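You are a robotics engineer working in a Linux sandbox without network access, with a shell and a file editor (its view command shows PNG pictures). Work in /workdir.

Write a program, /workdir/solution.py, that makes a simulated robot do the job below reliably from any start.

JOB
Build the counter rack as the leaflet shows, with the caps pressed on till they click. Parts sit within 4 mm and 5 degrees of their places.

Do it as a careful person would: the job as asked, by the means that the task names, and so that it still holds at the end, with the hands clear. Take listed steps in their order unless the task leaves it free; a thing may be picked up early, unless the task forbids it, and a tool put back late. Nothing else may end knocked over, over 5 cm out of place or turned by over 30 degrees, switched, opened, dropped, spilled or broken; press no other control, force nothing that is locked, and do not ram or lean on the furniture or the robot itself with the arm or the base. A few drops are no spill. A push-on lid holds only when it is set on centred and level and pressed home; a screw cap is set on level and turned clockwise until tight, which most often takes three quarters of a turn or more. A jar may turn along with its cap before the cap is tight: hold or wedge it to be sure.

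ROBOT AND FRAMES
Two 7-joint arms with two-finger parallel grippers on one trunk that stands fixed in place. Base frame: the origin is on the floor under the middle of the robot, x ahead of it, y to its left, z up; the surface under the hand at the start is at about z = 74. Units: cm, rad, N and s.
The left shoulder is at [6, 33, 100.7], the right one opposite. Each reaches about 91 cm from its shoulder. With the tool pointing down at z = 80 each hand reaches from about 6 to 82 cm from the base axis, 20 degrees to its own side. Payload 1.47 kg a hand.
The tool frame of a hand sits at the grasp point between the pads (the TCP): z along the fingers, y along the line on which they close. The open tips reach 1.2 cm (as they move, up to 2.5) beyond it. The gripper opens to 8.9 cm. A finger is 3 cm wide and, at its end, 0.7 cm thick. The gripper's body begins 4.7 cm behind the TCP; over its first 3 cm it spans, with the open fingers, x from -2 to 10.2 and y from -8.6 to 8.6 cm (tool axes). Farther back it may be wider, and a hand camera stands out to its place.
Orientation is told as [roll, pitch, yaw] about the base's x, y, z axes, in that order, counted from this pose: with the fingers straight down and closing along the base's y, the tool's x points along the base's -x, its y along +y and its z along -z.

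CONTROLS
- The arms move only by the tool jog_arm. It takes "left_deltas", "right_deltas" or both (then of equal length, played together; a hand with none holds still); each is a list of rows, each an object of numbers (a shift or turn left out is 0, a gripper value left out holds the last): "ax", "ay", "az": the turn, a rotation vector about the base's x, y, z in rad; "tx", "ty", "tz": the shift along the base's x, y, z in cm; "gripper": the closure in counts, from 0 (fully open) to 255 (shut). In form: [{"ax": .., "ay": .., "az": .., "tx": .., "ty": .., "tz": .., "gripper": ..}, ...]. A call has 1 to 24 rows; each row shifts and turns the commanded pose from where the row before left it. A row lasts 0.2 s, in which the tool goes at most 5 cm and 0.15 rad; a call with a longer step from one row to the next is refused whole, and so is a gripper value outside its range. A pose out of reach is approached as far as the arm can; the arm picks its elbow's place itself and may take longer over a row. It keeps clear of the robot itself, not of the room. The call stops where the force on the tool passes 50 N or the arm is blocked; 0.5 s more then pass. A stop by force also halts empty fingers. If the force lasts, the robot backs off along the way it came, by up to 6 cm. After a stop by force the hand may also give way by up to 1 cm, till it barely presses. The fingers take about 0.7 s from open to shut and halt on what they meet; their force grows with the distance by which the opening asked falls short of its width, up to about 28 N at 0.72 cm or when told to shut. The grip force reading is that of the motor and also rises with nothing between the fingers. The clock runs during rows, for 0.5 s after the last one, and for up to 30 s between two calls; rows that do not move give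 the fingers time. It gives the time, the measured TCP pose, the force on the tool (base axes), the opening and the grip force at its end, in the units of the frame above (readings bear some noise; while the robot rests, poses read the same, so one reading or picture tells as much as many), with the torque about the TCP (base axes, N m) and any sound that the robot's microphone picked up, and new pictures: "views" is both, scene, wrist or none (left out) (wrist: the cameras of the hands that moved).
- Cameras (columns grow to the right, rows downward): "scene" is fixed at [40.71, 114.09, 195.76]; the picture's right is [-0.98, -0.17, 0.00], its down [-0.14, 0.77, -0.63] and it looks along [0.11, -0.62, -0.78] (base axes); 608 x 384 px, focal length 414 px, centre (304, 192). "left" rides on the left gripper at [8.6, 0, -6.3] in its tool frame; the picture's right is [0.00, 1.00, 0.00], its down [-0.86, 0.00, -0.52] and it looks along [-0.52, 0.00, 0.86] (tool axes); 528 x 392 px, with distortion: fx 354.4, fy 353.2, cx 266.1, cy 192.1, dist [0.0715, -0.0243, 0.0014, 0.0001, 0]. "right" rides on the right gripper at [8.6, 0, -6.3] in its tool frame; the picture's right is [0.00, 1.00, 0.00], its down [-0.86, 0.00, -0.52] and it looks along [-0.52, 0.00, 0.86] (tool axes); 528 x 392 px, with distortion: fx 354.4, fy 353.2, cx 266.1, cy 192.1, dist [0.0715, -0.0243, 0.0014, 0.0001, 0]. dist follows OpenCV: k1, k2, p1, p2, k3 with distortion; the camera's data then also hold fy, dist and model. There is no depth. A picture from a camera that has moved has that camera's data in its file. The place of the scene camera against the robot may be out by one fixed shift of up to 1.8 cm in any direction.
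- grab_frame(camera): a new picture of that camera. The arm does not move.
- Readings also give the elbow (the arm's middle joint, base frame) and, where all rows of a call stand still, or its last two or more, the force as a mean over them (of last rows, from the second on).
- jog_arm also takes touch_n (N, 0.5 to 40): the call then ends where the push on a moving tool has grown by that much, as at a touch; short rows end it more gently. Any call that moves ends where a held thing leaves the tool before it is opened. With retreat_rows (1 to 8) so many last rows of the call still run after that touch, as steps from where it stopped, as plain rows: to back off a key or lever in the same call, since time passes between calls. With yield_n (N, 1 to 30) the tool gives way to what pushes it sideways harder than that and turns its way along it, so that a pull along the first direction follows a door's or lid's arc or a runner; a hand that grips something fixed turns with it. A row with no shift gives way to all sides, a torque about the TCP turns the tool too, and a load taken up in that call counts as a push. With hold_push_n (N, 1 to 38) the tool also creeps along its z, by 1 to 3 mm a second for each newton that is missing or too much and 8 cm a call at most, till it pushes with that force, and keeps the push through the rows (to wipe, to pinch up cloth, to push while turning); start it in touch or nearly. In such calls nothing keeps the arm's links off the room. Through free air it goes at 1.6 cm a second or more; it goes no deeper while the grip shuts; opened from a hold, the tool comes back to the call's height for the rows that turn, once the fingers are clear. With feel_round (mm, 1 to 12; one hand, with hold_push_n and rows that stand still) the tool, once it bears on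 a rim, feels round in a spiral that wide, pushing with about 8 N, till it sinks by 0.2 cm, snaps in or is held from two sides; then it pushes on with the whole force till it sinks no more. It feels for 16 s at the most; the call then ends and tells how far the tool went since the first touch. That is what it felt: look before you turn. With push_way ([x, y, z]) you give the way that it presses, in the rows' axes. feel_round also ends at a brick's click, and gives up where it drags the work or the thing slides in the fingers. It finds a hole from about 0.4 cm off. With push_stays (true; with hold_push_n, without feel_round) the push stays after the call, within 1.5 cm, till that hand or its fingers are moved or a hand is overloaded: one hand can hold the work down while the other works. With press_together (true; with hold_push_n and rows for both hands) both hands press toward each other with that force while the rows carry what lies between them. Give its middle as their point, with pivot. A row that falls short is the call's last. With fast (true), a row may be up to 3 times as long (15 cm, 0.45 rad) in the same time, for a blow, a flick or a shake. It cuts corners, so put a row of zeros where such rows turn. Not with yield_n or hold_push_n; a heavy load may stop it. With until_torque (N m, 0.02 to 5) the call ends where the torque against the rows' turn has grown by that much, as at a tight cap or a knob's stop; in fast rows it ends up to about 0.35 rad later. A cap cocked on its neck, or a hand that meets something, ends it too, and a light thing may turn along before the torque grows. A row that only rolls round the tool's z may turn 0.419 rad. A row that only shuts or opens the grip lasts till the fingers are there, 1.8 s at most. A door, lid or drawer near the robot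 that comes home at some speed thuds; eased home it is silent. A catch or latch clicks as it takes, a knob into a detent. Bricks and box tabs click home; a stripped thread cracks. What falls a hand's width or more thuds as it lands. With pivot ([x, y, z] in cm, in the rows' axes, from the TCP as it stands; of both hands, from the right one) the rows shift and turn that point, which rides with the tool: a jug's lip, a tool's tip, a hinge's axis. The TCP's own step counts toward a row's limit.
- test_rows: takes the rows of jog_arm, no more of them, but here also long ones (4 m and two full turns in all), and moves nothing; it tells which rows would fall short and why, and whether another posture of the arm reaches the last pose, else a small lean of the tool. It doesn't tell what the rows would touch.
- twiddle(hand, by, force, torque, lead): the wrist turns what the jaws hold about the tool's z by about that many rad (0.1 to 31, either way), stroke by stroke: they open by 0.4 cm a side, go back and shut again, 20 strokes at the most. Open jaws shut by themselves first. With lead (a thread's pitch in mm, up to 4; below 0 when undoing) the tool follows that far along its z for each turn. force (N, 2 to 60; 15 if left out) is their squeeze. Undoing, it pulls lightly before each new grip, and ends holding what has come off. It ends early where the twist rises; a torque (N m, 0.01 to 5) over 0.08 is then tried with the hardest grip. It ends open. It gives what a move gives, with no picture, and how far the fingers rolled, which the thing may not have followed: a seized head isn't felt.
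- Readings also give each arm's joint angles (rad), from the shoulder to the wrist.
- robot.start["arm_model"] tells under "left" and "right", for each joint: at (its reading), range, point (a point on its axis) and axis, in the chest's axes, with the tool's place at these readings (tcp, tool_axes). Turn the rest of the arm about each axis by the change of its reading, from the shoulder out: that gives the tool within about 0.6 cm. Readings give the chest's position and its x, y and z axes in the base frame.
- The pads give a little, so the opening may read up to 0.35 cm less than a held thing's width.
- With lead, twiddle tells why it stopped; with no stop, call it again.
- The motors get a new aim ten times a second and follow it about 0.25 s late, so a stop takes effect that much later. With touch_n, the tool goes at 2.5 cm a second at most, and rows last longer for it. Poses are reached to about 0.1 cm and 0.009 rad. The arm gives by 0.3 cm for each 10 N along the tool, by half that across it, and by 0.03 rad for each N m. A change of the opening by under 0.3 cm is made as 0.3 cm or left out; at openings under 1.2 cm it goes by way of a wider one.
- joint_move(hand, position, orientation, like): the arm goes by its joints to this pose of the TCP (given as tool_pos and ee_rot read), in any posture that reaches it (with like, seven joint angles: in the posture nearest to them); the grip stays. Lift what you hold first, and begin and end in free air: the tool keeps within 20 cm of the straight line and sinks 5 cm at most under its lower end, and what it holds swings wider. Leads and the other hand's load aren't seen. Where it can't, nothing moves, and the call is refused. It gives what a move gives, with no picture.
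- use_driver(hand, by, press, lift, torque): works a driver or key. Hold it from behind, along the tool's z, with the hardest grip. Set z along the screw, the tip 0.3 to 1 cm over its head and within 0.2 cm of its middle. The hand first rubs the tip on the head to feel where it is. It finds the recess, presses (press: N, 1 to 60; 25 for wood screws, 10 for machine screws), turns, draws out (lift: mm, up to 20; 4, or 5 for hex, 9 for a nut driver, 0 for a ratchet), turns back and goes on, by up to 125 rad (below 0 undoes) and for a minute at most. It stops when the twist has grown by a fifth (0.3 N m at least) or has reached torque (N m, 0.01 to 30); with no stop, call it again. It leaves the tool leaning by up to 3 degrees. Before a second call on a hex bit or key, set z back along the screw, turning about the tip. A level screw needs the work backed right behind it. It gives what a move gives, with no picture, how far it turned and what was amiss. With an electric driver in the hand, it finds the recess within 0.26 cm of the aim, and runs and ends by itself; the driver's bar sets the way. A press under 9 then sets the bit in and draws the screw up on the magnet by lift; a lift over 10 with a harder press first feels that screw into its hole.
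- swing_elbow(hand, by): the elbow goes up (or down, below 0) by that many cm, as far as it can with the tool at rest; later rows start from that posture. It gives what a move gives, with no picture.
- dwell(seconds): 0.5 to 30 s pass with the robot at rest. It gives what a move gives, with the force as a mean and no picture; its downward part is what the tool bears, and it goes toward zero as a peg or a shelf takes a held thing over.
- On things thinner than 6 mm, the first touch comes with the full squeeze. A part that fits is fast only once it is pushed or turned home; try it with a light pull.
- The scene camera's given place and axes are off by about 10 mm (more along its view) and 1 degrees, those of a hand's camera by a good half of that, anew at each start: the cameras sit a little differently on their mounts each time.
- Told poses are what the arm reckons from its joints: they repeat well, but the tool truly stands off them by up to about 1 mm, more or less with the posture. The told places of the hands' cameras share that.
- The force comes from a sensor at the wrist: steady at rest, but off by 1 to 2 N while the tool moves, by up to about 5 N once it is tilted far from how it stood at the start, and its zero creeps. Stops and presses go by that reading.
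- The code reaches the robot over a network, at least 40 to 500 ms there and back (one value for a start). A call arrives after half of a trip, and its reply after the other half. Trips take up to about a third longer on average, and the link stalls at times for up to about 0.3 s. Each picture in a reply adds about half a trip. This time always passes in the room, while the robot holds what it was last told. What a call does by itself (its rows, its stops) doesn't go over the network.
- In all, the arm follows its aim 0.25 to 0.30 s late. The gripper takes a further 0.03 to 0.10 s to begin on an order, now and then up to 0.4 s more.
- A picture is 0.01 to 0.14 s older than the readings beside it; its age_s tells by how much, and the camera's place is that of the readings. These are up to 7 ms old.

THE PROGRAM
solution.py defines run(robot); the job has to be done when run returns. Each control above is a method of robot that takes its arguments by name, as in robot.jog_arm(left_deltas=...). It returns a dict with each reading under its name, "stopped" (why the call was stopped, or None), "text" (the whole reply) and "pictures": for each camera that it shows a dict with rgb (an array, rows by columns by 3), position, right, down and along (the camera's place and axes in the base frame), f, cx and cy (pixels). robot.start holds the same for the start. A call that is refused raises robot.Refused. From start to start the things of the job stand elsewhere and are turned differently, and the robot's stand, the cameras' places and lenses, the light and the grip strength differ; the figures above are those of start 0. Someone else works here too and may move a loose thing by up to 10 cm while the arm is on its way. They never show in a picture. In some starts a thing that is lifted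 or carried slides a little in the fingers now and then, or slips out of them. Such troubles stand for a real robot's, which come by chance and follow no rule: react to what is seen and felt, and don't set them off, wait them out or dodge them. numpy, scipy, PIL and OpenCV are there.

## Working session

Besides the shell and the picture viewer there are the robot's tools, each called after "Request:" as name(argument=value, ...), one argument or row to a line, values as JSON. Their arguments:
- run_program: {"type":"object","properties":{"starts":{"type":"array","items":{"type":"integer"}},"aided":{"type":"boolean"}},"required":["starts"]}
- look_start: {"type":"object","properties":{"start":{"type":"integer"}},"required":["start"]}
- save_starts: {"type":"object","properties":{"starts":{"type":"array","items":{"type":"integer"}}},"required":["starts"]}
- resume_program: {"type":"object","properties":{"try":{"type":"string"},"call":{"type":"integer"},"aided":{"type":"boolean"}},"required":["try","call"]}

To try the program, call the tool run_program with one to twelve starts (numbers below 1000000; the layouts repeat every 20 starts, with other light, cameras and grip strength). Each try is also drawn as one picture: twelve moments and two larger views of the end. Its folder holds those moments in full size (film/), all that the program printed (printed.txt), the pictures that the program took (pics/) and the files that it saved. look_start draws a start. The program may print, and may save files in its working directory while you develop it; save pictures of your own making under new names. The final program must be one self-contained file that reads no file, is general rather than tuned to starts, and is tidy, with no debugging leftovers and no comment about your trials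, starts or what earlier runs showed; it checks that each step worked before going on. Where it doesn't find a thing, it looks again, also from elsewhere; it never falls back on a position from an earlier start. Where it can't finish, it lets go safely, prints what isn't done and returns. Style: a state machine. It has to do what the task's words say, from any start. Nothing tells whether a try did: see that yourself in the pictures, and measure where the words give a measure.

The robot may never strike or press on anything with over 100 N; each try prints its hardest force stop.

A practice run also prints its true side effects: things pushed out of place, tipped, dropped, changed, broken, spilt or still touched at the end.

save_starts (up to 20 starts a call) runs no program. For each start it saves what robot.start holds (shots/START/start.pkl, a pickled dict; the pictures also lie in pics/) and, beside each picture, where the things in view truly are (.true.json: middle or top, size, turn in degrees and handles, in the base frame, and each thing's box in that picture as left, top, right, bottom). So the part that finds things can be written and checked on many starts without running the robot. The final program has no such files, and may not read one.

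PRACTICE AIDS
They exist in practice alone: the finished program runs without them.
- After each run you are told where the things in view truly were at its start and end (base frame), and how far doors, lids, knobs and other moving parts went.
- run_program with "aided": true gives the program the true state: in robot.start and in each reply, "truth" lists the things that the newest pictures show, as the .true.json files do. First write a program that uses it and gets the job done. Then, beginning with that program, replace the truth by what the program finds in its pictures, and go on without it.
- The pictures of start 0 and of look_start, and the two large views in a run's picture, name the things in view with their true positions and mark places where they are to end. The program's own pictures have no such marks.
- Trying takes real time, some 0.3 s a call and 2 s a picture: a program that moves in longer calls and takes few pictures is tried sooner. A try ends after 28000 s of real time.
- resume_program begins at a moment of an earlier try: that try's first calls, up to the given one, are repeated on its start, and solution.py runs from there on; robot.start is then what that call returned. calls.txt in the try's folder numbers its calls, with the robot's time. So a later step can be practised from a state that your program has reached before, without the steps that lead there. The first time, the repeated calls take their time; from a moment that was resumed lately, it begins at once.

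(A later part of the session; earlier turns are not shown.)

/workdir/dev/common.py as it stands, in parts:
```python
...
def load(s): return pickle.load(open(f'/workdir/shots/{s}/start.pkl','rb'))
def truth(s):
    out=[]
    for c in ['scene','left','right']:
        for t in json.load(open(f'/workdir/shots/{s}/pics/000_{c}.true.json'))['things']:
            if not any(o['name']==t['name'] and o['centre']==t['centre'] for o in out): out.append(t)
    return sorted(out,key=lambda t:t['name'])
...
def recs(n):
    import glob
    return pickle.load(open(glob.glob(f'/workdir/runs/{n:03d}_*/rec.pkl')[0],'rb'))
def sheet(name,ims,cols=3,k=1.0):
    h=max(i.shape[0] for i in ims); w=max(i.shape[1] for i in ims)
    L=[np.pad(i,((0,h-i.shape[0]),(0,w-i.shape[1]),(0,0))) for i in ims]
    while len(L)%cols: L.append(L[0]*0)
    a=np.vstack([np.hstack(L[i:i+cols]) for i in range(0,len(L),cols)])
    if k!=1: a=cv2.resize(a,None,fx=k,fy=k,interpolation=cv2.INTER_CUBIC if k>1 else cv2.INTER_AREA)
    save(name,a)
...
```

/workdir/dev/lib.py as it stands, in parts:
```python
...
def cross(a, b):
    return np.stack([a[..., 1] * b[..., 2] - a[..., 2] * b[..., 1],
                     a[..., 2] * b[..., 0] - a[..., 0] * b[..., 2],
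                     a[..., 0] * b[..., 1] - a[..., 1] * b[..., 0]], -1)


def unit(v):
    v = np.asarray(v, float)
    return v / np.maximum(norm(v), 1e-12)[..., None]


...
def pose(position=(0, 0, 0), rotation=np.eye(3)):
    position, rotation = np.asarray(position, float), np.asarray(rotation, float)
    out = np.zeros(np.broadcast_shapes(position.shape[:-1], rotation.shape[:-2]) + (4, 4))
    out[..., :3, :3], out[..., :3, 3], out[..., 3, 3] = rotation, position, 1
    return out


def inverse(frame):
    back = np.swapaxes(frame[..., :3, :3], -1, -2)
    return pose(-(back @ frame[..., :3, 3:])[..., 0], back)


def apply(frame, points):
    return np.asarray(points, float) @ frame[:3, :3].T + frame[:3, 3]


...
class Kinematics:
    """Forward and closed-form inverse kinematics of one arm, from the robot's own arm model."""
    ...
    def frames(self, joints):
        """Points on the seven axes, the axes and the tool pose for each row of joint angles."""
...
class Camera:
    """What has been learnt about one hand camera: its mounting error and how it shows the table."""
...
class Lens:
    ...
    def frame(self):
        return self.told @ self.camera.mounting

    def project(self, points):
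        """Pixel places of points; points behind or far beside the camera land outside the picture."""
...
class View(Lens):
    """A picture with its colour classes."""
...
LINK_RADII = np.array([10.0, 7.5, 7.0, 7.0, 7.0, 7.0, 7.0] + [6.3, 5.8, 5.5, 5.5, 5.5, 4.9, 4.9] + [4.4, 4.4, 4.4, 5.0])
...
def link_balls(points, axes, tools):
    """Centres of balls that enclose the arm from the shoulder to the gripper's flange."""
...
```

```bash
cd /workdir; cat dev/src/45_fit.py dev/src/50_collision.py
```

```text
# --------------------------------------------------------------------------------------
# Fitting a part's edges to pictures
# --------------------------------------------------------------------------------------

Trace = namedtuple("Trace", "index points slopes offsets weights outline")
Fit = namedtuple("Fit", "frame support count spread")

COLOUR_AXES = np.array([[0.33, 0.34, 0.33], [-1.0, 2.0, -1.0], [-0.6, 0.0, 0.6]], np.float32).T
PROFILE_STEP = 0.5
CANDIDATES = 4


def visible_edges(lens, shape, frame, blockers):
    """The edge samples that a camera sees: their numbers, places, outward ways and outline flags."""
    points, normals = apply(frame, shape.points), shape.normals @ frame[:3, :3].T
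    rays = unit(lens.frame[:3, 3] - points)
    facing = dot(normals, rays[:, None])
    facing[shape.printed] = facing[shape.printed, :1] - 0.15
    index = np.nonzero((facing.max(1) > 0.1) & lens.holds(lens.project(points), 4))[0]
    points, normals, rays, facing = points[index], normals[index], rays[index], facing[index]
    corner = normals.sum(1)
    free = lens.unblocked(points + 0.03 * corner, [(frame, shape.boxes), *blockers])
    outline = facing.min(1) < 0.0
    outward = unit(cross(cross(normals[:, 0], normals[:, 1]), rays))
    outward *= np.where(dot(outward, np.where(shape.printed[index, None], normals[:, 1], corner)) < 0, -1, 1)[:, None]
    bulge = np.where(outline[:, None], outward, corner / math.sqrt(2))
    points = points + shape.bevel * (bulge - corner)
    return index[free], points[free], outward[free], outline[free]


def trace(view, shape, frame, blockers, reach):
    """Looks across each visible edge of the model for edges in the picture, up to reach pixels off."""
    index, points, outward, outline = visible_edges(view, shape, frame, blockers)
    if not len(index):
        return None
    pixels = view.project(points)
    gradients = (view.project(points[:, None] + 0.01 * np.eye(3)) - pixels[:, None]) / 0.01
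    along = unit(np.einsum("ni,nij->nj", shape.tangents[index] @ frame[:3, :3].T, gradients))
    across = along[:, ::-1] * (1, -1)
    slopes = np.einsum("nij,nj->ni", gradients, across)
    sign = np.where(dot(slopes, outward) < 0, -1, 1)[:, None]
    across, slopes = across * sign, slopes * sign

    steps = np.arange(-reach - 2, reach + 2.01, PROFILE_STEP)
    line = pixels[:, None] + steps[:, None] * across[:, None]
    profile = sum(sample(view.rgb, line + shift * along[:, None]) for shift in (-1.6, -0.5, 0.5, 1.6)) / 4 @ COLOUR_AXES
    profile[..., 1:] = cv2.blur(np.ascontiguousarray(profile[..., 1:]), (3, 1)) * 0.6
    change = norm(profile[:, 4:] + profile[:, 3:-1] - profile[:, 1:-3] - profile[:, :-4])
    level = profile[:, 2:-2, 0] + 25
    before, peak, after = change[:, :-2], change[:, 1:-1], change[:, 2:]
    contrast = np.where((peak > before) & (peak >= after) & view.holds(line[:, 3:-3], 1), peak / level[:, 1:-1], 0)
    best = np.argsort(-contrast, 1)[:, :CANDIDATES]
    before, peak, after, contrast = (np.take_along_axis(v, best, 1) for v in (before, peak, after, contrast))
    offsets = steps[3:-3][best] + PROFILE_STEP * np.clip((after - before) / (4 * peak - 2 * (before + after) + 1e-6), -1, 1)

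    own = view.classes[shape.colour]
    inner, outer = (sample(own, pixels[:, None] + (offsets + side)[..., None] * across[:, None]) for side in (-1.6, 1.8))
    likeness = np.where(outline[:, None], (0.15 + 0.85 * inner) * (1 - 0.35 * outer), 0.08 + 0.62 * inner * outer)
    brightening = np.take_along_axis(profile[:, 5:-1, 0] - profile[:, 1:-5, 0], best, 1) > 0
    likeness = np.where(shape.printed[index, None], brightening * ramp(contrast, 0.1, 0.3), likeness)
    weights = contrast ** 2 / (contrast ** 2 + 0.11 ** 2) * likeness
    return Trace(index, points, slopes, offsets, weights, outline)


def motion_slopes(found, centre):
    """Pixels of edge shift for each unit of shift of the part and of turn about the centre."""
    return np.hstack([found.slopes, cross(found.points - centre, found.slopes)])


def associate(offsets, weights, predicted, blur):
    """Soft choice among the picture's edges: for each sample its weight, aim and degree of match."""
    match = weights * np.exp(-0.5 * ((offsets - predicted[..., None]) / blur) ** 2)
    total = match.sum(-1)
    return total / (total + 0.12), (match * offsets).sum(-1) / (total + 1e-12), match.max(-1)


def moved(frame, step, centre):
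    return shifted(turned(frame, step[3:], centre), step[:3])


def on_table(shift, spin):
    """The ways in which a thing that rests on a level surface can be off."""
    return np.diag([shift, shift, 0, 0, 0, spin])[:, [0, 1, 5]]


def any_way(shift, spin):
    return np.diag([shift] * 3 + [spin] * 3)


def fit_pose(views, shape, frame, freedom, blockers=(), reaches=(8, 3), centre=None, starts=24):
    """Moves the model onto the pictures' edges.

    The columns of freedom are the ways in which the pose may be off, each as long as is to be
    expected. The result tells how well the edges match and what uncertainty is left.
    """
    centre = apply(frame, shape.middle) if centre is None else centre
    random = np.random.default_rng(0)
    size = freedom.shape[1]
    state, result = np.zeros(size), Fit(frame, 0.0, 0, freedom)
    for number, reach in enumerate(reaches):
        now = moved(frame, freedom @ state, centre)
        found = [t for t in (trace(view, shape, now, blockers, reach) for view in views) if t]
        if sum(len(t.index) for t in found) < 8:
            return Fit(now, 0.0, 0, freedom)
        slopes = np.vstack([motion_slopes(t, centre + (freedom @ state)[:3]) for t in found]) @ freedom
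        offsets, weights = np.vstack([t.offsets for t in found]), np.vstack([t.weights for t in found])
        products = (slopes[:, :, None] * slopes[:, None]).reshape(len(slopes), -1)
        steps = random.normal(size=(starts if number == 0 else max(1, starts // 4), size))
        steps *= np.minimum(1, 0.5 * reach / (np.abs(steps @ slopes.T).mean(1, keepdims=True) + 1e-9))
        steps[0] = 0
        for blur in np.geomspace(max(0.3 * reach, 0.9), 0.7, 9 if reach > 3 else 5):
            share, aim, _ = associate(offsets, weights, steps @ slopes.T, blur)
            share /= (1.5 * blur) ** 2
            information = (share @ products).reshape(-1, size, size) + np.eye(size)
            steps = np.linalg.solve(information, ((share * aim) @ slopes - state)[..., None])[..., 0]
        match = associate(offsets, weights, steps @ slopes.T, 0.8)[2]
        best = np.argmax(match.sum(1) - 0.4 * dot(steps + state, steps + state))
        state = state + steps[best]
        result = Fit(moved(frame, freedom @ state, centre), float(match[best].mean()), len(slopes),
                     freedom @ np.linalg.cholesky(np.linalg.inv(information[best])))
    return result


def calibrate(views, parts, reaches=(6, 3, 2, 2), scenery=()):
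    """Refines the cameras' mountings and the resting parts' poses together.

    Each picture also gets a small error of its own, since the arm's reckoning is not exact.
    """
    cameras = list({id(view.camera): view.camera for view in views}.values())
    mounting, wobble, resting = any_way(0.5, 0.012), any_way(0.05, 0.0012), on_table(1.0, 0.1)
    first_view, first_part = 6 * len(cameras), 6 * (len(cameras) + len(views))
    size = first_part + 3 * len(parts)
    for reach in reaches:
        blocks = []
        for (v, view), (p, part) in itertools.product(enumerate(views), enumerate(parts)):
            blockers = [other.blocker for other in [*parts, *scenery] if other is not part]
            found = trace(view, part.shape, part.frame, blockers, reach)
            if found:
                axes = view.frame[:3, :3]
                eye = -motion_slopes(found, view.frame[:3, 3]) @ np.kron(np.eye(2), axes)
                columns = np.r_[6 * cameras.index(view.camera) + np.arange(6), first_view + 6 * v + np.arange(6),
                                first_part + 3 * p + np.arange(3)]
                slopes = np.hstack([eye @ mounting, eye @ wobble, motion_slopes(found, part.centre) @ resting])
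                blocks.append((columns, slopes, found))
        prior, step = np.zeros(size), np.zeros(size)
        for c, camera in enumerate(cameras):
            prior[6 * c:6 * c + 6] = np.concatenate(difference(pose(), camera.mounting)) / np.diag(mounting)
        for blur in np.geomspace(max(0.4 * reach, 0.9), 0.7, 7):
            information, pull = np.eye(size), -prior
            for columns, slopes, found in blocks:
                share, aim, _ = associate(found.offsets, found.weights, slopes @ step[columns], blur)
                weighted = slopes.T * share / (1.5 * blur) ** 2
                information[np.ix_(columns, columns)] += weighted @ slopes
                pull[columns] += weighted @ aim
            step = np.linalg.solve(information, pull)
        for c, camera in enumerate(cameras):
            change = mounting @ step[6 * c:6 * c + 6]
            camera.mounting = camera.mounting @ pose(change[:3], turn(change[3:]))
        for p, part in enumerate(parts):
            part.frame = moved(part.frame, resting @ step[first_part + 3 * p:first_part + 3 * p + 3], part.centre)
    return step[first_view:first_part].reshape(-1, 6) @ wobble, np.sqrt(np.diag(np.linalg.inv(information)))[:first_view].reshape(-1, 6) @ mounting
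# --------------------------------------------------------------------------------------
# Distances between the robot and the things round it
# --------------------------------------------------------------------------------------

FAR = 4.0
Solid = namedtuple("Solid", "centres axes halves")


def solid(frame, boxes):
    """Boxes given in a frame, as centres, axes and half sizes in the parent frame."""
    return Solid(apply(frame, boxes.mean(2)), np.broadcast_to(frame[:3, :3], (len(boxes), 3, 3)),
                 np.diff(boxes)[..., 0] / 2)


def merged(solids):
    return Solid(*(np.concatenate(column) for column in zip(solid(pose(), np.zeros((0, 3, 2))), *solids)))


def grown(boxes, margin):
    return boxes + (-margin, margin)


def point_gaps(points, things):
    """Distance from each point to each box."""
    local = points @ things.axes.transpose(1, 0, 2).reshape(3, -1) - np.einsum("mi,mij->mj", things.centres, things.axes).ravel()
    outside = np.maximum(np.abs(local) - things.halves.ravel(), 0).reshape(len(points), -1, 3)
    return norm(outside)


def near(things, points, reach):
    """The boxes that may come within reach of the points."""
    extent = np.einsum("mij,mj->mi", np.abs(things.axes), things.halves) + reach
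    keep = ((things.centres + extent > points.min(0)) & (things.centres - extent < points.max(0))).all(1)
    return Solid(*(column[keep] for column in things))


def box_gaps(a, b):
    """Separation of boxes, pair by pair, along the best of their fifteen axes."""
    relative = a.axes.transpose(0, 2, 1) @ b.axes
    size = np.abs(relative)
    offset = np.einsum("nij,ni->nj", a.axes, b.centres - a.centres)
    gap = np.maximum((np.abs(offset) - a.halves - np.einsum("nij,nj->ni", size, b.halves)).max(1),
                     (np.abs(np.einsum("nij,ni->nj", relative, offset)) - b.halves
                      - np.einsum("nij,ni->nj", size, a.halves)).max(1))
    one, two = [1, 2, 0], [2, 0, 1]
    apart = (np.abs(offset[:, two, None] * relative[:, one] - offset[:, one, None] * relative[:, two])
             - a.halves[:, one, None] * size[:, two] - a.halves[:, two, None] * size[:, one]
             - b.halves[:, None, one] * size[:, :, two] - b.halves[:, None, two] * size[:, :, one])
    length = np.sqrt(np.maximum(1 - size ** 2, 1e-9))
    return np.maximum(gap, np.where(length > 0.02, apart / length, -FAR).max((1, 2)))


def body_gaps(frames, body, things, table=True):
    """For each frame, the least distance from the body's boxes, carried by it, to the things."""
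    centres = np.einsum("nij,bj->nbi", frames[:, :3, :3], body.centres) + frames[:, None, :3, 3]
    gaps = np.full(len(frames), FAR)
    if table:
        depth = dot(np.abs(np.einsum("nj,bjk->nbk", frames[:, 2, :3], body.axes)), body.halves)
        gaps = np.minimum(gaps, (centres[..., 2] - depth).min(1) - TABLE)
    radii = norm(body.halves)
    things = near(things, centres.reshape(-1, 3), radii.max() + FAR)
    if len(things.centres):
        rough = point_gaps(centres.reshape(-1, 3), things).reshape(len(frames), len(radii), -1)
        limit = np.minimum(gaps, (rough - body.halves.min(1)[:, None]).min((1, 2)))
        n, b, m = np.nonzero(rough - radii[:, None] < np.maximum(limit, -0.2)[:, None, None])
        own = Solid(centres[n, b], frames[n, :3, :3] @ body.axes[b], body.halves[b])
        np.minimum.at(gaps, n, box_gaps(own, Solid(*(column[m] for column in things))))
    return gaps


def hand_solid(opening, widest=None):
    return solid(pose(), np.vstack([grown(PALM, 0.25), finger_boxes(opening, widest)]))


LINK_RADII = np.array([10.0, 7.5, 7.0, 7.0, 7.0, 7.0, 7.0] + [6.3, 5.8, 5.5, 5.5, 5.5, 4.9, 4.9] + [4.4, 4.4, 4.4, 5.0])
ELBOW_BALLS, FORE_BALLS = slice(2, None), slice(9, None)


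def link_balls(points, axes, tools):
    """Centres of balls that enclose the arm from the shoulder to the gripper's flange."""
    shoulder, elbow, wrist = points[:, 0], points[:, 3], points[:, 4]
    upper = axes[:, 2] * dot(axes[:, 2], elbow - shoulder)[:, None]
    fore = axes[:, 4] * dot(axes[:, 4], wrist - elbow)[:, None]
    tcp, approach = tools[:, :3, 3], tools[:, :3, 2]
    return np.stack([shoulder, shoulder + 0.3 * upper, shoulder + 0.55 * upper, shoulder + 0.8 * upper,
                     elbow + 4 * axes[:, 3], elbow - 4 * axes[:, 3], (elbow + wrist) / 2 - 0.41 * fore,
                     wrist - 0.72 * fore, wrist - 0.56 * fore, wrist - 0.41 * fore, wrist - 0.27 * fore,
                     wrist - 0.13 * fore, wrist + 3 * axes[:, 5], wrist - 3 * axes[:, 5],
                     tcp - 18 * approach, tcp - 22 * approach, tcp - 26 * approach,
                     (wrist + tcp - 23.5 * approach) / 2], 1)


class Space:
    """The room as one arm meets it: the table, the things, the trunk and the other arm."""

    ARM_MARGIN = 0.7

    def __init__(self, kinematics, things, balls, radii):
        self.kinematics, self.things, self.balls, self.radii = kinematics, things, balls, radii

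    def hand_gaps(self, tools, body, table=True):
        tools = tools.reshape(-1, 4, 4)
        return np.concatenate([body_gaps(tools[k:k + 200], body, self.things, table) for k in range(0, len(tools), 200)])

    def arm_gaps(self, joints, body):
        """Least distance of the arm from everything, and of the hand and its load from the robot."""
        points, axes, tools = self.kinematics.frames(joints)
        centres = link_balls(points, axes, tools)
        moving, radii = centres[:, ELBOW_BALLS], LINK_RADII[ELBOW_BALLS] + self.ARM_MARGIN
        gaps = np.minimum(FAR, (moving[..., 2] - radii).min(1) - TABLE)
        things = near(self.things, moving.reshape(-1, 3), radii.max() + FAR)
        if len(things.centres):
            apart = point_gaps(moving.reshape(-1, 3), things).min(1).reshape(len(tools), -1)
            gaps = np.minimum(gaps, (apart - radii).min(1))
        apart = norm(moving[:, :, None] - self.balls) - self.radii
        gaps = np.minimum(gaps, (apart.min(2) - radii).min(1))
        folded = norm(centres[:, FORE_BALLS, None] - centres[:, None, :2]) - LINK_RADII[:2]
        gaps = np.minimum(gaps, (folded.min(2) - LINK_RADII[FORE_BALLS]).min(1))
        others = np.concatenate([np.broadcast_to(self.balls, (len(tools),) + self.balls.shape), centres[:, :11]], 1)
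        local = np.einsum("nji,nbj->nbi", tools[:, :3, :3], others - tools[:, None, :3, 3])
        apart = point_gaps(local.reshape(-1, 3), body).min(1).reshape(len(tools), -1)
        return np.minimum(gaps, (apart - np.r_[self.radii, LINK_RADII[:11]]).min(1)), tools

    def gaps(self, joints, body):
        gaps, tools = self.arm_gaps(joints, body)
        return np.minimum(gaps, self.hand_gaps(tools, body))
```

```bash
cd /workdir; cat dev/common.py dev/exp_base.py dev/build.py; ls dev/*.py; ls tmp | head -100
```

```text
import pickle, json, numpy as np, cv2
def load(s): return pickle.load(open(f'/workdir/shots/{s}/start.pkl','rb'))
def truth(s):
    out=[]
    for c in ['scene','left','right']:
        for t in json.load(open(f'/workdir/shots/{s}/pics/000_{c}.true.json'))['things']:
            if not any(o['name']==t['name'] and o['centre']==t['centre'] for o in out): out.append(t)
    return sorted(out,key=lambda t:t['name'])
def save(name,rgb): cv2.imwrite(f'/workdir/tmp/{name}.png',np.ascontiguousarray(rgb[...,::-1]))
def recs(n):
    import glob
    return pickle.load(open(glob.glob(f'/workdir/runs/{n:03d}_*/rec.pkl')[0],'rb'))
def sheet(name,ims,cols=3,k=1.0):
    h=max(i.shape[0] for i in ims); w=max(i.shape[1] for i in ims)
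    L=[np.pad(i,((0,h-i.shape[0]),(0,w-i.shape[1]),(0,0))) for i in ims]
    while len(L)%cols: L.append(L[0]*0)
    a=np.vstack([np.hstack(L[i:i+cols]) for i in range(0,len(L),cols)])
    if k!=1: a=cv2.resize(a,None,fx=k,fy=k,interpolation=cv2.INTER_CUBIC if k>1 else cv2.INTER_AREA)
    save(name,a)
def true_parts(T):
    """(shape, frame) from truth list; lying uprights are skipped"""
    import lib as L
    out=[]
    for t in T:
        sh={'rack upright':L.UPRIGHT,'rack beam':L.BEAM,'rack deck':L.DECK,'upright cap':L.CAP,'rack plinth':L.PLINTH,'upright holder':L.HOLDER}.get(t['name'])
        if sh is None or t['tilt']>3: continue
        R=L.turn(L.Z*(t['yaw']+90*(sh is L.HOLDER))*L.DEG)
        out.append((sh,L.pose(np.array(t['centre'])-R@sh.middle,R)))
    return out
def tool_of(state,h):
    import lib as L
    return L.pose(state[h+'_tool_pos'],L.Rotation.from_euler('xyz',state[h+'_ee_rot']).as_matrix()@L.TOOL_DOWN)
def view_of(r,cams):
    import lib as L
    h=r['h']; fb=L.finger_boxes(r['state'][h+'_opening'])[:8].copy(); fb[...,0]-=.1; fb[...,1]+=.1
    return L.View(r['pic'],cams[h],[(tool_of(r['state'],h),fb)])
def overlay(view,parts,k=2,gamma=0.7,crop=None):
    import lib as L
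    im=cv2.resize((255*(view.rgb/255)**gamma).astype(np.uint8),None,fx=k,fy=k,interpolation=cv2.INTER_CUBIC)
    for p in parts:
        i,P,o,ol=L.visible_edges(view,p.shape,p.frame,[q.blocker for q in parts if q is not p])
        for (u,v),a in zip((view.project(P)+.5)*k-.5,ol):
            cv2.circle(im,(int(u*16),int(v*16)),16,(255,0,0) if a else (255,255,0),-1,cv2.LINE_AA,4)
    if crop is not None:
        x0,y0,x1,y1=crop; im=im[int(y0*k):int(y1*k),int(x0*k):int(x1*k)]
    return im
def measure_faces(views,parts,shape,reach=3,blur=0.8):
    """offsets of each box face from the edge residuals"""
    import lib as L
    n=len(shape.boxes)*6; A=np.eye(n)*1e-2; b=np.zeros(n); D=[]
    for p in parts:
        if p.shape is not shape: continue
        for v in views:
            t=L.trace(v,shape,p.frame,[q.blocker for q in parts if q is not p],reach)
            if not t: continue
            t=L.Trace(*[x[~shape.printed[t.index]] for x in t]); J=np.zeros((len(t.index),n)); g=t.slopes@p.frame[:3,:3]
            for k in range(2):
                N=shape.normals[t.index,k]; ax=np.abs(N).argmax(1); side=(N.sum(1)>0).astype(int)
                J[np.arange(len(ax)),shape.owner[t.index]*6+ax*2+side]=g[np.arange(len(ax)),ax]
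            D.append((J,t.offsets,t.weights))
    J,O,W=[np.vstack(x) for x in zip(*D)]; x=np.zeros(n)
    for bl in np.geomspace(reach/2,blur,10):
        s,a,_=L.associate(O,W,J@x,bl); H=(J.T*s)@J+np.eye(n)*10; x=np.linalg.solve(H,(J.T*s)@a)
    return shape.boxes+x.reshape(-1,3,2),np.sqrt(np.diag(np.linalg.inv(H))).reshape(-1,3,2)
import pickle,time
np.set_printoptions(precision=3,suppress=True,linewidth=160)
CAM=np.array([8.6,0,-6.3]); AL=np.array([-0.5175,0,0.8557])
class B:
    def __init__(s,robot):
        s.r=robot; s.last=d=robot.start; s.rec=[]
        chest=pose(d['chest position'],np.array(d['chest axes']).T)
        s.K={h:Kinematics(d['arm_model'][h],chest) for h in ['left','right']}
    def q(s,h): return np.array(s.last[h+'_joint angles'])
    def T(s,h): return pose(s.last[h+'_tool_pos'],Rotation.from_euler('xyz',s.last[h+'_ee_rot']).as_matrix()@TOOL_DOWN)
    def jm(s,h,T,q=None):
        K=s.K[h]
        if q is None:
            i,Q=K.solve(T,240,0.2)
            if not len(Q): print('no ik',T[:3,3]); return False
            P=K.frames(Q)[0]
            c=np.abs(Q-s.q(h))@np.array([1,1,1,1,1,1,.3])-0.15*P[:,3,2]-0.1*P[:,4,2]
            q=Q[np.argmin(c)]
        t0=s.last['t']; t1=time.time()
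        try: s.last=s.r.joint_move(hand=h,position=[float(v) for v in T[:3,3]],orientation=[float(v) for v in Rotation.from_matrix(T[:3,:3]@TOOL_DOWN).as_euler('xyz')],like=[float(v) for v in q])
        except s.r.Refused as e: print('refused',e,s.q(h),q); return False
        e=difference(T,s.T(h))
        print('jm',h,T[:3,3],'err',e[0],round(norm(e[1]),3),'dq',s.q(h)-q,'dt %.1f real %.1f'%(s.last['t']-t0,time.time()-t1),s.last['stopped'])
        return True
    def go(s,h,T,grip=None,step=4.5,**kw):
        d,w=difference(s.T(h),T)
        n=max(1,int(np.ceil(max(norm(d)/step,norm(w)/0.14))))
        row={k:float(v/n) for k,v in zip(['tx','ty','tz','ax','ay','az'],[*d,*w])}
        if grip is not None: row['gripper']=grip
        rows=[row]*n; q0=s.q(h)
        while rows:
            c,rows=rows[:24],rows[24:]
            s.last=s.r.jog_arm(**{h+'_deltas':c},**kw)
            if s.last['stopped']: break
        e=difference(T,s.T(h))
        print('go',h,T[:3,3],'err',e[0],round(norm(e[1]),3),'F',s.last[h+'_contact_force'],s.last[h+'_torque'],'q-pred',s.q(h)-s.K[h].follow(q0,s.T(h)[None],8)[0][0],s.last['stopped'])
    def grip(s,h,c):
        s.last=s.r.jog_arm(**{h+'_deltas':[dict(gripper=c)]})
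        print('grip',c,s.last[h+'_opening'],s.last[h+'_finger_force'])
    def snap(s,h,tag=''):
        t=time.time(); r=s.r.grab_frame(camera=h)
        s.rec.append(dict(h=h,tag=tag,pic=r['pictures'][h],truth=r.get('truth'),state={k:v for k,v in s.last.items() if k not in('pictures','truth','text')}))
    def viewpose(s,target,yaw,pitch,dist,roll=0):
        """camera looks along heading yaw, pitch below horizontal"""
        al=heading(yaw)*math.cos(pitch)-Z*math.sin(pitch); rt=turn(al*roll)@heading(yaw-math.pi/2)
        Rc=np.stack([rt,cross(al,rt),al],1); M=np.stack([Y,cross(AL,Y),AL],1)
        R=Rc@M.T
        return pose(np.array(target)-al*dist-R@CAM,R)
    def view(s,h,target,yaw,pitch,dist,roll=0,tag=''):
        if s.jm(h,s.viewpose(target,yaw*DEG,pitch*DEG,dist,roll*DEG)): s.snap(h,tag)
    def dump(s): pickle.dump(s.rec,open('rec.pkl','wb'))
import glob,sys
def source(upto=None):
    fs=sorted(glob.glob('/workdir/dev/src/*.py'))
    if upto: fs=[f for f in fs if f.split('/')[-1][:2]<=upto]
    return '\n\n\n'.join(open(f).read().strip('\n') for f in fs)+'\n'
if __name__=='__main__':
    extra=''.join('\n\n'+open(f).read() for f in sys.argv[1:])
    s=source()
    open('/workdir/dev/lib.py','w').write(s)
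    open('/workdir/solution.py','w').write(s+extra)
dev/base.py
dev/build.py
dev/common.py
dev/exp_base.py
dev/lib.py
a.png
b.png
c.png
cam7.pkl
e.py
sc0.png
sc1.png
sc2.png
sc3.png
t1.py
t2.py
t3.py
t4.py
t5.py
t6.py
```

View /workdir/start0/pics/000_scene.png

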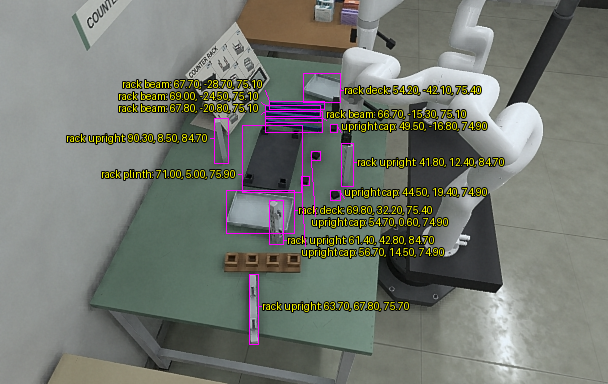

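```bash
cd /workdir; cat solution.py | tail -70; cat tmp/t5.py; cat tmp/t6.py; python3 - <<'E'
import sys; sys.path.insert(0,'dev')
from common import *
for s in range(20):
    T=truth(s)
    print(s,' | '.join(f"{t['name'].split()[-1][:3] if t['name']!='rack upright' else 'U'} {t['centre'][0]:.0f},{t['centre'][1]:.0f}"+(f",z{t['centre'][2]:.0f}L" if t['tilt']>3 and 'upright' in t['name'] else '')+(f" y{t['yaw']:.0f}" if 'cap' not in t['name'] else '') for t in T if 'leaf' not in t['name']))
E
```

```text
    if table:
        depth = dot(np.abs(np.einsum("nj,bjk->nbk", frames[:, 2, :3], body.axes)), body.halves)
        gaps = np.minimum(gaps, (centres[..., 2] - depth).min(1) - TABLE)
    radii = norm(body.halves)
    things = near(things, centres.reshape(-1, 3), radii.max() + FAR)
    if len(things.centres):
        rough = point_gaps(centres.reshape(-1, 3), things).reshape(len(frames), len(radii), -1)
        limit = np.minimum(gaps, (rough - body.halves.min(1)[:, None]).min((1, 2)))
        n, b, m = np.nonzero(rough - radii[:, None] < np.maximum(limit, -0.2)[:, None, None])
        own = Solid(centres[n, b], frames[n, :3, :3] @ body.axes[b], body.halves[b])
        np.minimum.at(gaps, n, box_gaps(own, Solid(*(column[m] for column in things))))
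    return gaps


def hand_solid(opening, widest=None):
    return solid(pose(), np.vstack([grown(PALM, 0.25), finger_boxes(opening, widest)]))


LINK_RADII = np.array([10.0, 7.5, 7.0, 7.0, 7.0, 7.0, 7.0] + [6.3, 5.8, 5.5, 5.5, 5.5, 4.9, 4.9] + [4.4, 4.4, 4.4, 5.0])
ELBOW_BALLS, FORE_BALLS = slice(2, None), slice(9, None)


def link_balls(points, axes, tools):
    """Centres of balls that enclose the arm from the shoulder to the gripper's flange."""
    shoulder, elbow, wrist = points[:, 0], points[:, 3], points[:, 4]
    upper = axes[:, 2] * dot(axes[:, 2], elbow - shoulder)[:, None]
    fore = axes[:, 4] * dot(axes[:, 4], wrist - elbow)[:, None]
    tcp, approach = tools[:, :3, 3], tools[:, :3, 2]
    return np.stack([shoulder, shoulder + 0.3 * upper, shoulder + 0.55 * upper, shoulder + 0.8 * upper,
                     elbow + 4 * axes[:, 3], elbow - 4 * axes[:, 3], (elbow + wrist) / 2 - 0.41 * fore,
                     wrist - 0.72 * fore, wrist - 0.56 * fore, wrist - 0.41 * fore, wrist - 0.27 * fore,
                     wrist - 0.13 * fore, wrist + 3 * axes[:, 5], wrist - 3 * axes[:, 5],
                     tcp - 18 * approach, tcp - 22 * approach, tcp - 26 * approach,
                     (wrist + tcp - 23.5 * approach) / 2], 1)


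class Space:
    """The room as one arm meets it: the table, the things, the trunk and the other arm."""

    ARM_MARGIN = 0.7

    def __init__(self, kinematics, things, balls, radii):
        self.kinematics, self.things, self.balls, self.radii = kinematics, things, balls, radii

    def hand_gaps(self, tools, body, table=True):
        tools = tools.reshape(-1, 4, 4)
        return np.concatenate([body_gaps(tools[k:k + 200], body, self.things, table) for k in range(0, len(tools), 200)])

    def arm_gaps(self, joints, body):
        """Least distance of the arm from everything, and of the hand and its load from the robot."""
        points, axes, tools = self.kinematics.frames(joints)
        centres = link_balls(points, axes, tools)
        moving, radii = centres[:, ELBOW_BALLS], LINK_RADII[ELBOW_BALLS] + self.ARM_MARGIN
        gaps = np.minimum(FAR, (moving[..., 2] - radii).min(1) - TABLE)
        things = near(self.things, moving.reshape(-1, 3), radii.max() + FAR)
        if len(things.centres):
            apart = point_gaps(moving.reshape(-1, 3), things).min(1).reshape(len(tools), -1)
            gaps = np.minimum(gaps, (apart - radii).min(1))
        apart = norm(moving[:, :, None] - self.balls) - self.radii
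        gaps = np.minimum(gaps, (apart.min(2) - radii).min(1))
        folded = norm(centres[:, FORE_BALLS, None] - centres[:, None, :2]) - LINK_RADII[:2]
        gaps = np.minimum(gaps, (folded.min(2) - LINK_RADII[FORE_BALLS]).min(1))
        others = np.concatenate([np.broadcast_to(self.balls, (len(tools),) + self.balls.shape), centres[:, :11]], 1)
        local = np.einsum("nji,nbj->nbi", tools[:, :3, :3], others - tools[:, None, :3, 3])
        apart = point_gaps(local.reshape(-1, 3), body).min(1).reshape(len(tools), -1)
        return np.minimum(gaps, (apart - np.r_[self.radii, LINK_RADII[:11]]).min(1)), tools

    def gaps(self, joints, body):
        gaps, tools = self.arm_gaps(joints, body)
        return np.minimum(gaps, self.hand_gaps(tools, body))
import sys,time; sys.path.insert(0,'/workdir/dev')
from common import *; from lib import *
np.set_printoptions(precision=3,suppress=True,linewidth=200)
R=recs(5); cams={'left':Camera(),'right':Camera()}
V=[view_of(r,cams) for r in R[:9]]
parts=[Part(*p) for p in true_parts(truth(7))]
use=[p for p in parts if p.shape in (PLINTH,CAP,BEAM,UPRIGHT) and p.centre[1]>-32]
c0=[p.frame.copy() for p in use]
w,s=calibrate(V,use,(16,10,6,3,2,2),[p for p in parts if p not in use])
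print(np.concatenate(difference(pose(),cams['left'].mounting)),s)
for p,c in zip(use,c0): print(p.shape.name,p.centre,np.concatenate(difference(c,p.frame))[[0,1,5]])
for sh in [UPRIGHT,DECK,HOLDER]:
    b,s=measure_faces(V,parts,sh,6)
    print(sh.name)
    for x,y in zip(b,s):
        if y.min()<0.03: print(' ',x.ravel(),y.ravel())
def rect(v,F,o,a,b,ra,rb,k=40,step=1):
    u,w=np.meshgrid(np.arange(ra[0]*k,ra[1]*k)/k,np.arange(rb[0]*k,rb[1]*k)/k)
    im=sample(v.rgb,v.project(apply(F,np.array(o)+u[...,None]*a+w[...,None]*b))).clip(0,255).astype(np.uint8)
    for t in range(int(np.ceil(ra[0])),int(np.ceil(ra[1])),step):
        x=int((t-ra[0])*k); im[::4,x]=(255,0,0); cv2.putText(im,str(t),(x+1,10),0,.35,(255,0,0))
    for t in range(int(np.ceil(rb[0])),int(np.ceil(rb[1])),step):
        y=int((t-rb[0])*k); im[y,::4]=(255,0,0); cv2.putText(im,str(t),(0,y-2),0,.35,(255,0,0))
    return im
U=[p for p in use if p.shape is UPRIGHT and abs(p.centre[0]-52)<1][0]
A=[rect(V[7],U.frame,(0,1,0),Z,X,(-1,23),(-2,3),60),rect(V[6],U.frame,(0,1,0),Z,X,(-1,23),(-2,3),60),rect(V[4],U.frame,(2.4,0,0),Z,Y,(-1,23),(-1.5,1.5),60)]
sheet('a',A,1)
v=view_of(R[16],cams); T=tool_of(R[16]['state'],'right')
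F=T@inverse(tool_of(R[13]['state'],'right'))@[p for p in parts if p.shape is DECK and p.centre[1]<0][0].frame
f=fit_pose([v],DECK,F,any_way(.4,.04),reaches=(10,5,2)); print(f.support,difference(F,f.frame))
sheet('b',[rect(v,f.frame,(0,0,z),X,Y,(-12,12),(-9,9),30) for z in (0,.8)],2)
pickle.dump({h:c.mounting for h,c in cams.items()},open('tmp/cam7.pkl','wb'))
import sys,time; sys.path.insert(0,'/workdir/dev')
from common import *; from lib import *
def balls(v,K,q,im,k=1):
    p,a,T=K.frames(q); C=link_balls(p,a,T)[0]
    for c,r in zip(C,LINK_RADII):
        d=apply(inverse(v.frame),c)
        if d[2]<12: continue
        n=unit(c-v.frame[:3,3]); e=unit(cross(n,Z)); f=cross(n,e); t=np.linspace(0,6.3,40)[:,None]
        cv2.polylines(im,[(v.project(c+r*(np.cos(t)*e+np.sin(t)*f))).astype(np.int32)],False,(255,0,0),1)
out=[]
for s in [0,12,13,10]:
    d=load(s); chest=pose(d['chest position'],np.array(d['chest axes']).T)
    v=View(d['pictures']['scene'],Camera()); im=v.rgb.astype(np.uint8)
    for h in ['left','right']: balls(v,Kinematics(d['arm_model'][h],chest),d[h+'_joint angles'],im)
    out.append(im)
d=load(7); chest=pose(d['chest position'],np.array(d['chest axes']).T)
for r,h in [(recs(4)[21],'left'),(recs(5)[16],'right')]:
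    v=View(r['pic'],Camera()); im=v.rgb.astype(np.uint8); balls(v,Kinematics(d['arm_model'][h],chest),r['state'][h+'_joint angles'],im); out.append(im)
sheet('a',out,2,1.1)
0 bea 67,-15 y-3 | bea 68,-21 y1 | bea 69,-24 y0 | bea 68,-29 y-174 | dec 70,32 y1 | dec 54,-42 y-16 | pli 71,5 y-90 | U 61,43 y154 | U 42,12 y-64 | U 64,68,z76L y78 | U 90,8 y-64 | cap 55,1 | cap 44,19 | cap 50,-17 | cap 57,14
1 bea 38,-3 y-7 | bea 70,-24 y11 | bea 64,-29 y0 | bea 61,-34 y-8 | dec 68,28 y2 | dec 63,-51 y-154 | U 75,53 y-8 | U 84,16 y126 | U 74,29,z78L y-178 | U 65,53 y-45 | cap 48,4 | cap 83,10 | cap 43,-27 | cap 52,14
2 bea 66,-20 y6 | bea 36,-12 y-85 | bea 65,-25 y-1 | bea 56,-31 y-3 | dec 65,31 y-6 | dec 46,-48 y44 | pli 66,5 y-90 | U 82,33 y-22 | U 48,32 y-95 | U 80,40 y111 | U 58,35,z78L y164 | cap 42,47 | cap 52,4 | cap 49,14 | cap 85,9
3 bea 70,-21 y2 | bea 69,-26 y3 | bea 65,-31 y2 | bea 71,-36 y-1 | dec 76,27 y6 | dec 66,-50 y-156 | pli 71,0 y-90 | U 56,15 y145 | U 81,50 y31 | U 41,38 y-152 | U 57,31 y40 | cap 87,2 | cap 56,-0 | cap 55,-7 | cap 51,-2
4 bea 58,-30 y-1 | bea 64,-36 y-1 | bea 63,-40 y2 | bea 60,-44 y-1 | dec 74,16 y2 | dec 52,-56 y178 | pli 66,-10 y-90 | U 85,40 y102 | U 37,13 y-73 | U 52,41 y-82 | U 44,26 y-139 | cap 46,8 | cap 85,-17 | cap 52,1 | cap 50,-12
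5 bea 64,-20 y1 | bea 64,-25 y-7 | bea 57,-30 y1 | bea 55,-36 y-175 | dec 68,26 y-1 | dec 64,-52 y123 | U 46,49 y130 | U 89,31 y-83 | U 92,48 y81 | U 60,63,z76L y90 | cap 46,-17 | cap 51,34 | cap 54,24 | cap 43,2
6 bea 68,-16 y3 | bea 65,-20 y0 | bea 64,-24 y0 | bea 59,-30 y-178 | dec 64,32 y-6 | dec 49,-47 y-74 | pli 66,5 y-90 | U 91,20 y-24 | U 85,45 y25 | U 86,38 y28 | U 45,34 y51 | cap 47,15 | cap 48,27 | cap 40,20 | cap 48,5
7 bea 65,-29 y4 | bea 68,-35 y-8 | bea 64,-41 y1 | bea 64,-45 y1 | dec 61,16 y-4 | dec 61,-60 y-118 | pli 66,-10 y-90 | U 72,44 y122 | U 52,40 y90 | U 57,27 y96 | U 92,29 y138 | cap 85,-4 | cap 53,-6 | cap 36,-17 | cap 50,-22 | hol 66,33 y-90
8 bea 63,-26 y0 | bea 59,-30 y0 | bea 50,-44 y-178 | bea 60,-39 y-1 | dec 60,24 y2 | dec 68,-60 y21 | pli 66,-5 y-90 | U 72,46 y129 | U 62,42 y73 | U 82,14 y151 | U 75,37 y162 | cap 39,-11 | cap 86,-1 | cap 48,-15 | cap 40,-20 | hol 54,42 y-110
9 bea 62,-10 y-1 | bea 63,-15 y-1 | bea 64,-20 y0 | bea 62,-24 y-2 | dec 80,38 y6 | dec 62,-40 y52 | pli 66,10 y-90 | U 91,50 y93 | U 42,59 y124 | U 61,64 y-10 | U 59,36 y106 | cap 53,13 | cap 52,1 | cap 45,25 | cap 43,-13
10 bea 61,-20 y8 | bea 64,-25 y0 | bea 52,-29 y-175 | bea 59,-35 y6 | dec 90,24 y-12 | dec 61,-50 y-157 | pli 66,0 y-90 | U 59,52 y-71 | U 70,51 y131 | U 85,37 y-41 | U 65,28 y-89 | cap 40,-8 | cap 57,27 | cap 49,0 | cap 41,11 | hol 66,43 y-90
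11 bea 65,-17 y0 | bea 64,-21 y4 | bea 41,-2 y59 | bea 61,-32 y-3 | dec 75,33 y-1 | dec 64,-44 y9 | pli 66,5 y-90 | U 43,31 y26 | U 49,19 y84 | U 91,40 y36 | U 38,22 y-131 | cap 58,41 | cap 49,32 | cap 41,-25 | cap 45,12
12 bea 70,-11 y-4 | bea 69,-15 y0 | bea 68,-19 y-3 | bea 71,-24 y2 | dec 71,37 y1 | dec 66,-44 y153 | U 54,58 y-50 | U 88,25 y136 | U 47,34 y-107 | U 75,62 y92 | cap 56,24 | cap 45,14 | cap 50,3 | cap 54,12 | hol 70,53 y-90
13 bea 42,-32 y-80 | bea 64,-35 y0 | bea 64,-40 y-5 | bea 63,-46 y-6 | dec 69,19 y9 | dec 51,-59 y176 | U 50,41 y-125 | U 87,27 y178 | U 32,2 y-145 | U 68,45 y19 | cap 62,-31 | cap 49,10 | cap 39,12 | cap 42,1 | hol 66,33 y-90
14 bea 72,-19 y3 | bea 63,-24 y3 | bea 68,-28 y0 | bea 71,-34 y-173 | dec 63,28 y-1 | dec 71,-49 y-20 | pli 66,0 y-90 | U 42,47 y-163 | U 80,32 y-22 | U 88,28 y-9 | U 63,35,z77L y89 | cap 50,0 | cap 43,8 | cap 37,8 | cap 42,-6
15 bea 55,-20 y-170 | bea 64,-25 y0 | bea 58,-29 y-173 | bea 57,-35 y0 | dec 64,25 y2 | dec 67,-52 y-171 | pli 66,0 y-90 | U 38,12 y66 | U 78,27,z75L y4 | U 56,55,z76L y92 | U 70,51 y-80 | cap 49,-6 | cap 38,-11 | cap 43,0 | cap 49,8
16 bea 65,-20 y1 | bea 71,-27 y168 | bea 39,-28 y119 | bea 66,-34 y-1 | dec 65,27 y9 | dec 67,-50 y81 | pli 66,0 y-90 | U 87,52 y17 | U 69,50 y159 | U 33,15 y-45 | U 58,50 y-158 | cap 83,-2 | cap 49,25 | cap 49,-1 | cap 47,11 | hol 66,43 y-90
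17 bea 72,-24 y-2 | bea 69,-32 y-1 | bea 64,-36 y0 | bea 69,-41 y-9 | dec 71,20 y2 | dec 62,-55 y-1 | pli 71,-5 y-90 | U 74,46 y44 | U 46,33 y-158 | U 61,54,z75L y2 | U 86,33 y17 | cap 85,-10 | cap 58,-16 | cap 40,10 | cap 51,-27
18 bea 48,-18 y-91 | bea 64,-26 y3 | bea 82,-6 y73 | bea 65,-31 y-2 | dec 65,29 y-178 | dec 55,-52 y67 | U 35,40 y-49 | U 91,38 y-8 | U 54,53 y73 | U 72,53 y179 | cap 50,2 | cap 79,16 | cap 68,-21 | cap 53,-11
19 bea 83,-5 y-105 | bea 44,-4 y-86 | bea 71,-24 y175 | bea 66,-32 y5 | dec 69,31 y177 | dec 73,-48 y47 | pli 66,5 y-90 | U 71,46 y95 | U 57,46 y40 | U 44,41 y-157 | U 83,52 y106 | cap 50,20 | cap 80,17 | cap 37,-22 | cap 52,2
```

```bash
cd /workdir; cat > tmp/t7.py <<'E'
import sys,time; sys.path.insert(0,'/workdir/dev')
from common import *; from lib import *
np.set_printoptions(precision=3,suppress=True,linewidth=200)
d=load(7); chest=pose(d['chest position'],np.array(d['chest axes']).T)
K=Kinematics(d['arm_model']['left'],chest); print(K.low,K.high)
out=[]
def draw(v,K,q,im,k):
    p,a,T=K.frames(q); p,a=p[0],a[0]
    for i,c in [(3,(255,0,0)),(5,(0,0,255))]:
        P=(v.project(np.array([p[i],p[i]+10*a[i]]))*k).astype(int); cv2.arrowedLine(im,tuple(P[0]),tuple(P[1]),c,1)
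    C=link_balls(*K.frames(q))[0]
    for c,r in zip(C,LINK_RADII):
        if apply(inverse(v.frame),c)[2]<12: continue
        n=unit(c-v.frame[:3,3]); e=unit(cross(n,Z)); f=cross(n,e); t=np.linspace(0,6.3,40)[:,None]
        cv2.polylines(im,[(v.project(c+r*(np.cos(t)*e+np.sin(t)*f))*k).astype(np.int32)],False,(0,160,0),1)
for s in [0,12]:
    d=load(s); chest=pose(d['chest position'],np.array(d['chest axes']).T)
    v=View(d['pictures']['scene'],Camera()); im=cv2.resize(v.rgb.astype(np.uint8),None,fx=2,fy=2)
    for h in ['left','right']: draw(v,Kinematics(d['arm_model'][h],chest),d[h+'_joint angles'],im,2)
    out.append(im[:,500:])
d=load(7); chest=pose(d['chest position'],np.array(d['chest axes']).T)
for r,h in [(recs(4)[21],'left'),(recs(5)[16],'right')]:
    v=View(r['pic'],Camera()); im=cv2.resize(v.rgb.astype(np.uint8),None,fx=1.4,fy=1.4); draw(v,Kinematics(d['arm_model'][h],chest),r['state'][h+'_joint angles'],im,1.4); out.append(im)
sheet('a',out,2)
E
python3 tmp/t7.py
```

```text
[-3.054 -2.025 -3.054 -0.052 -3.054 -1.658 -3.054] [3.054 2.059 3.054 3.159 3.054 3.107 3.054]
```

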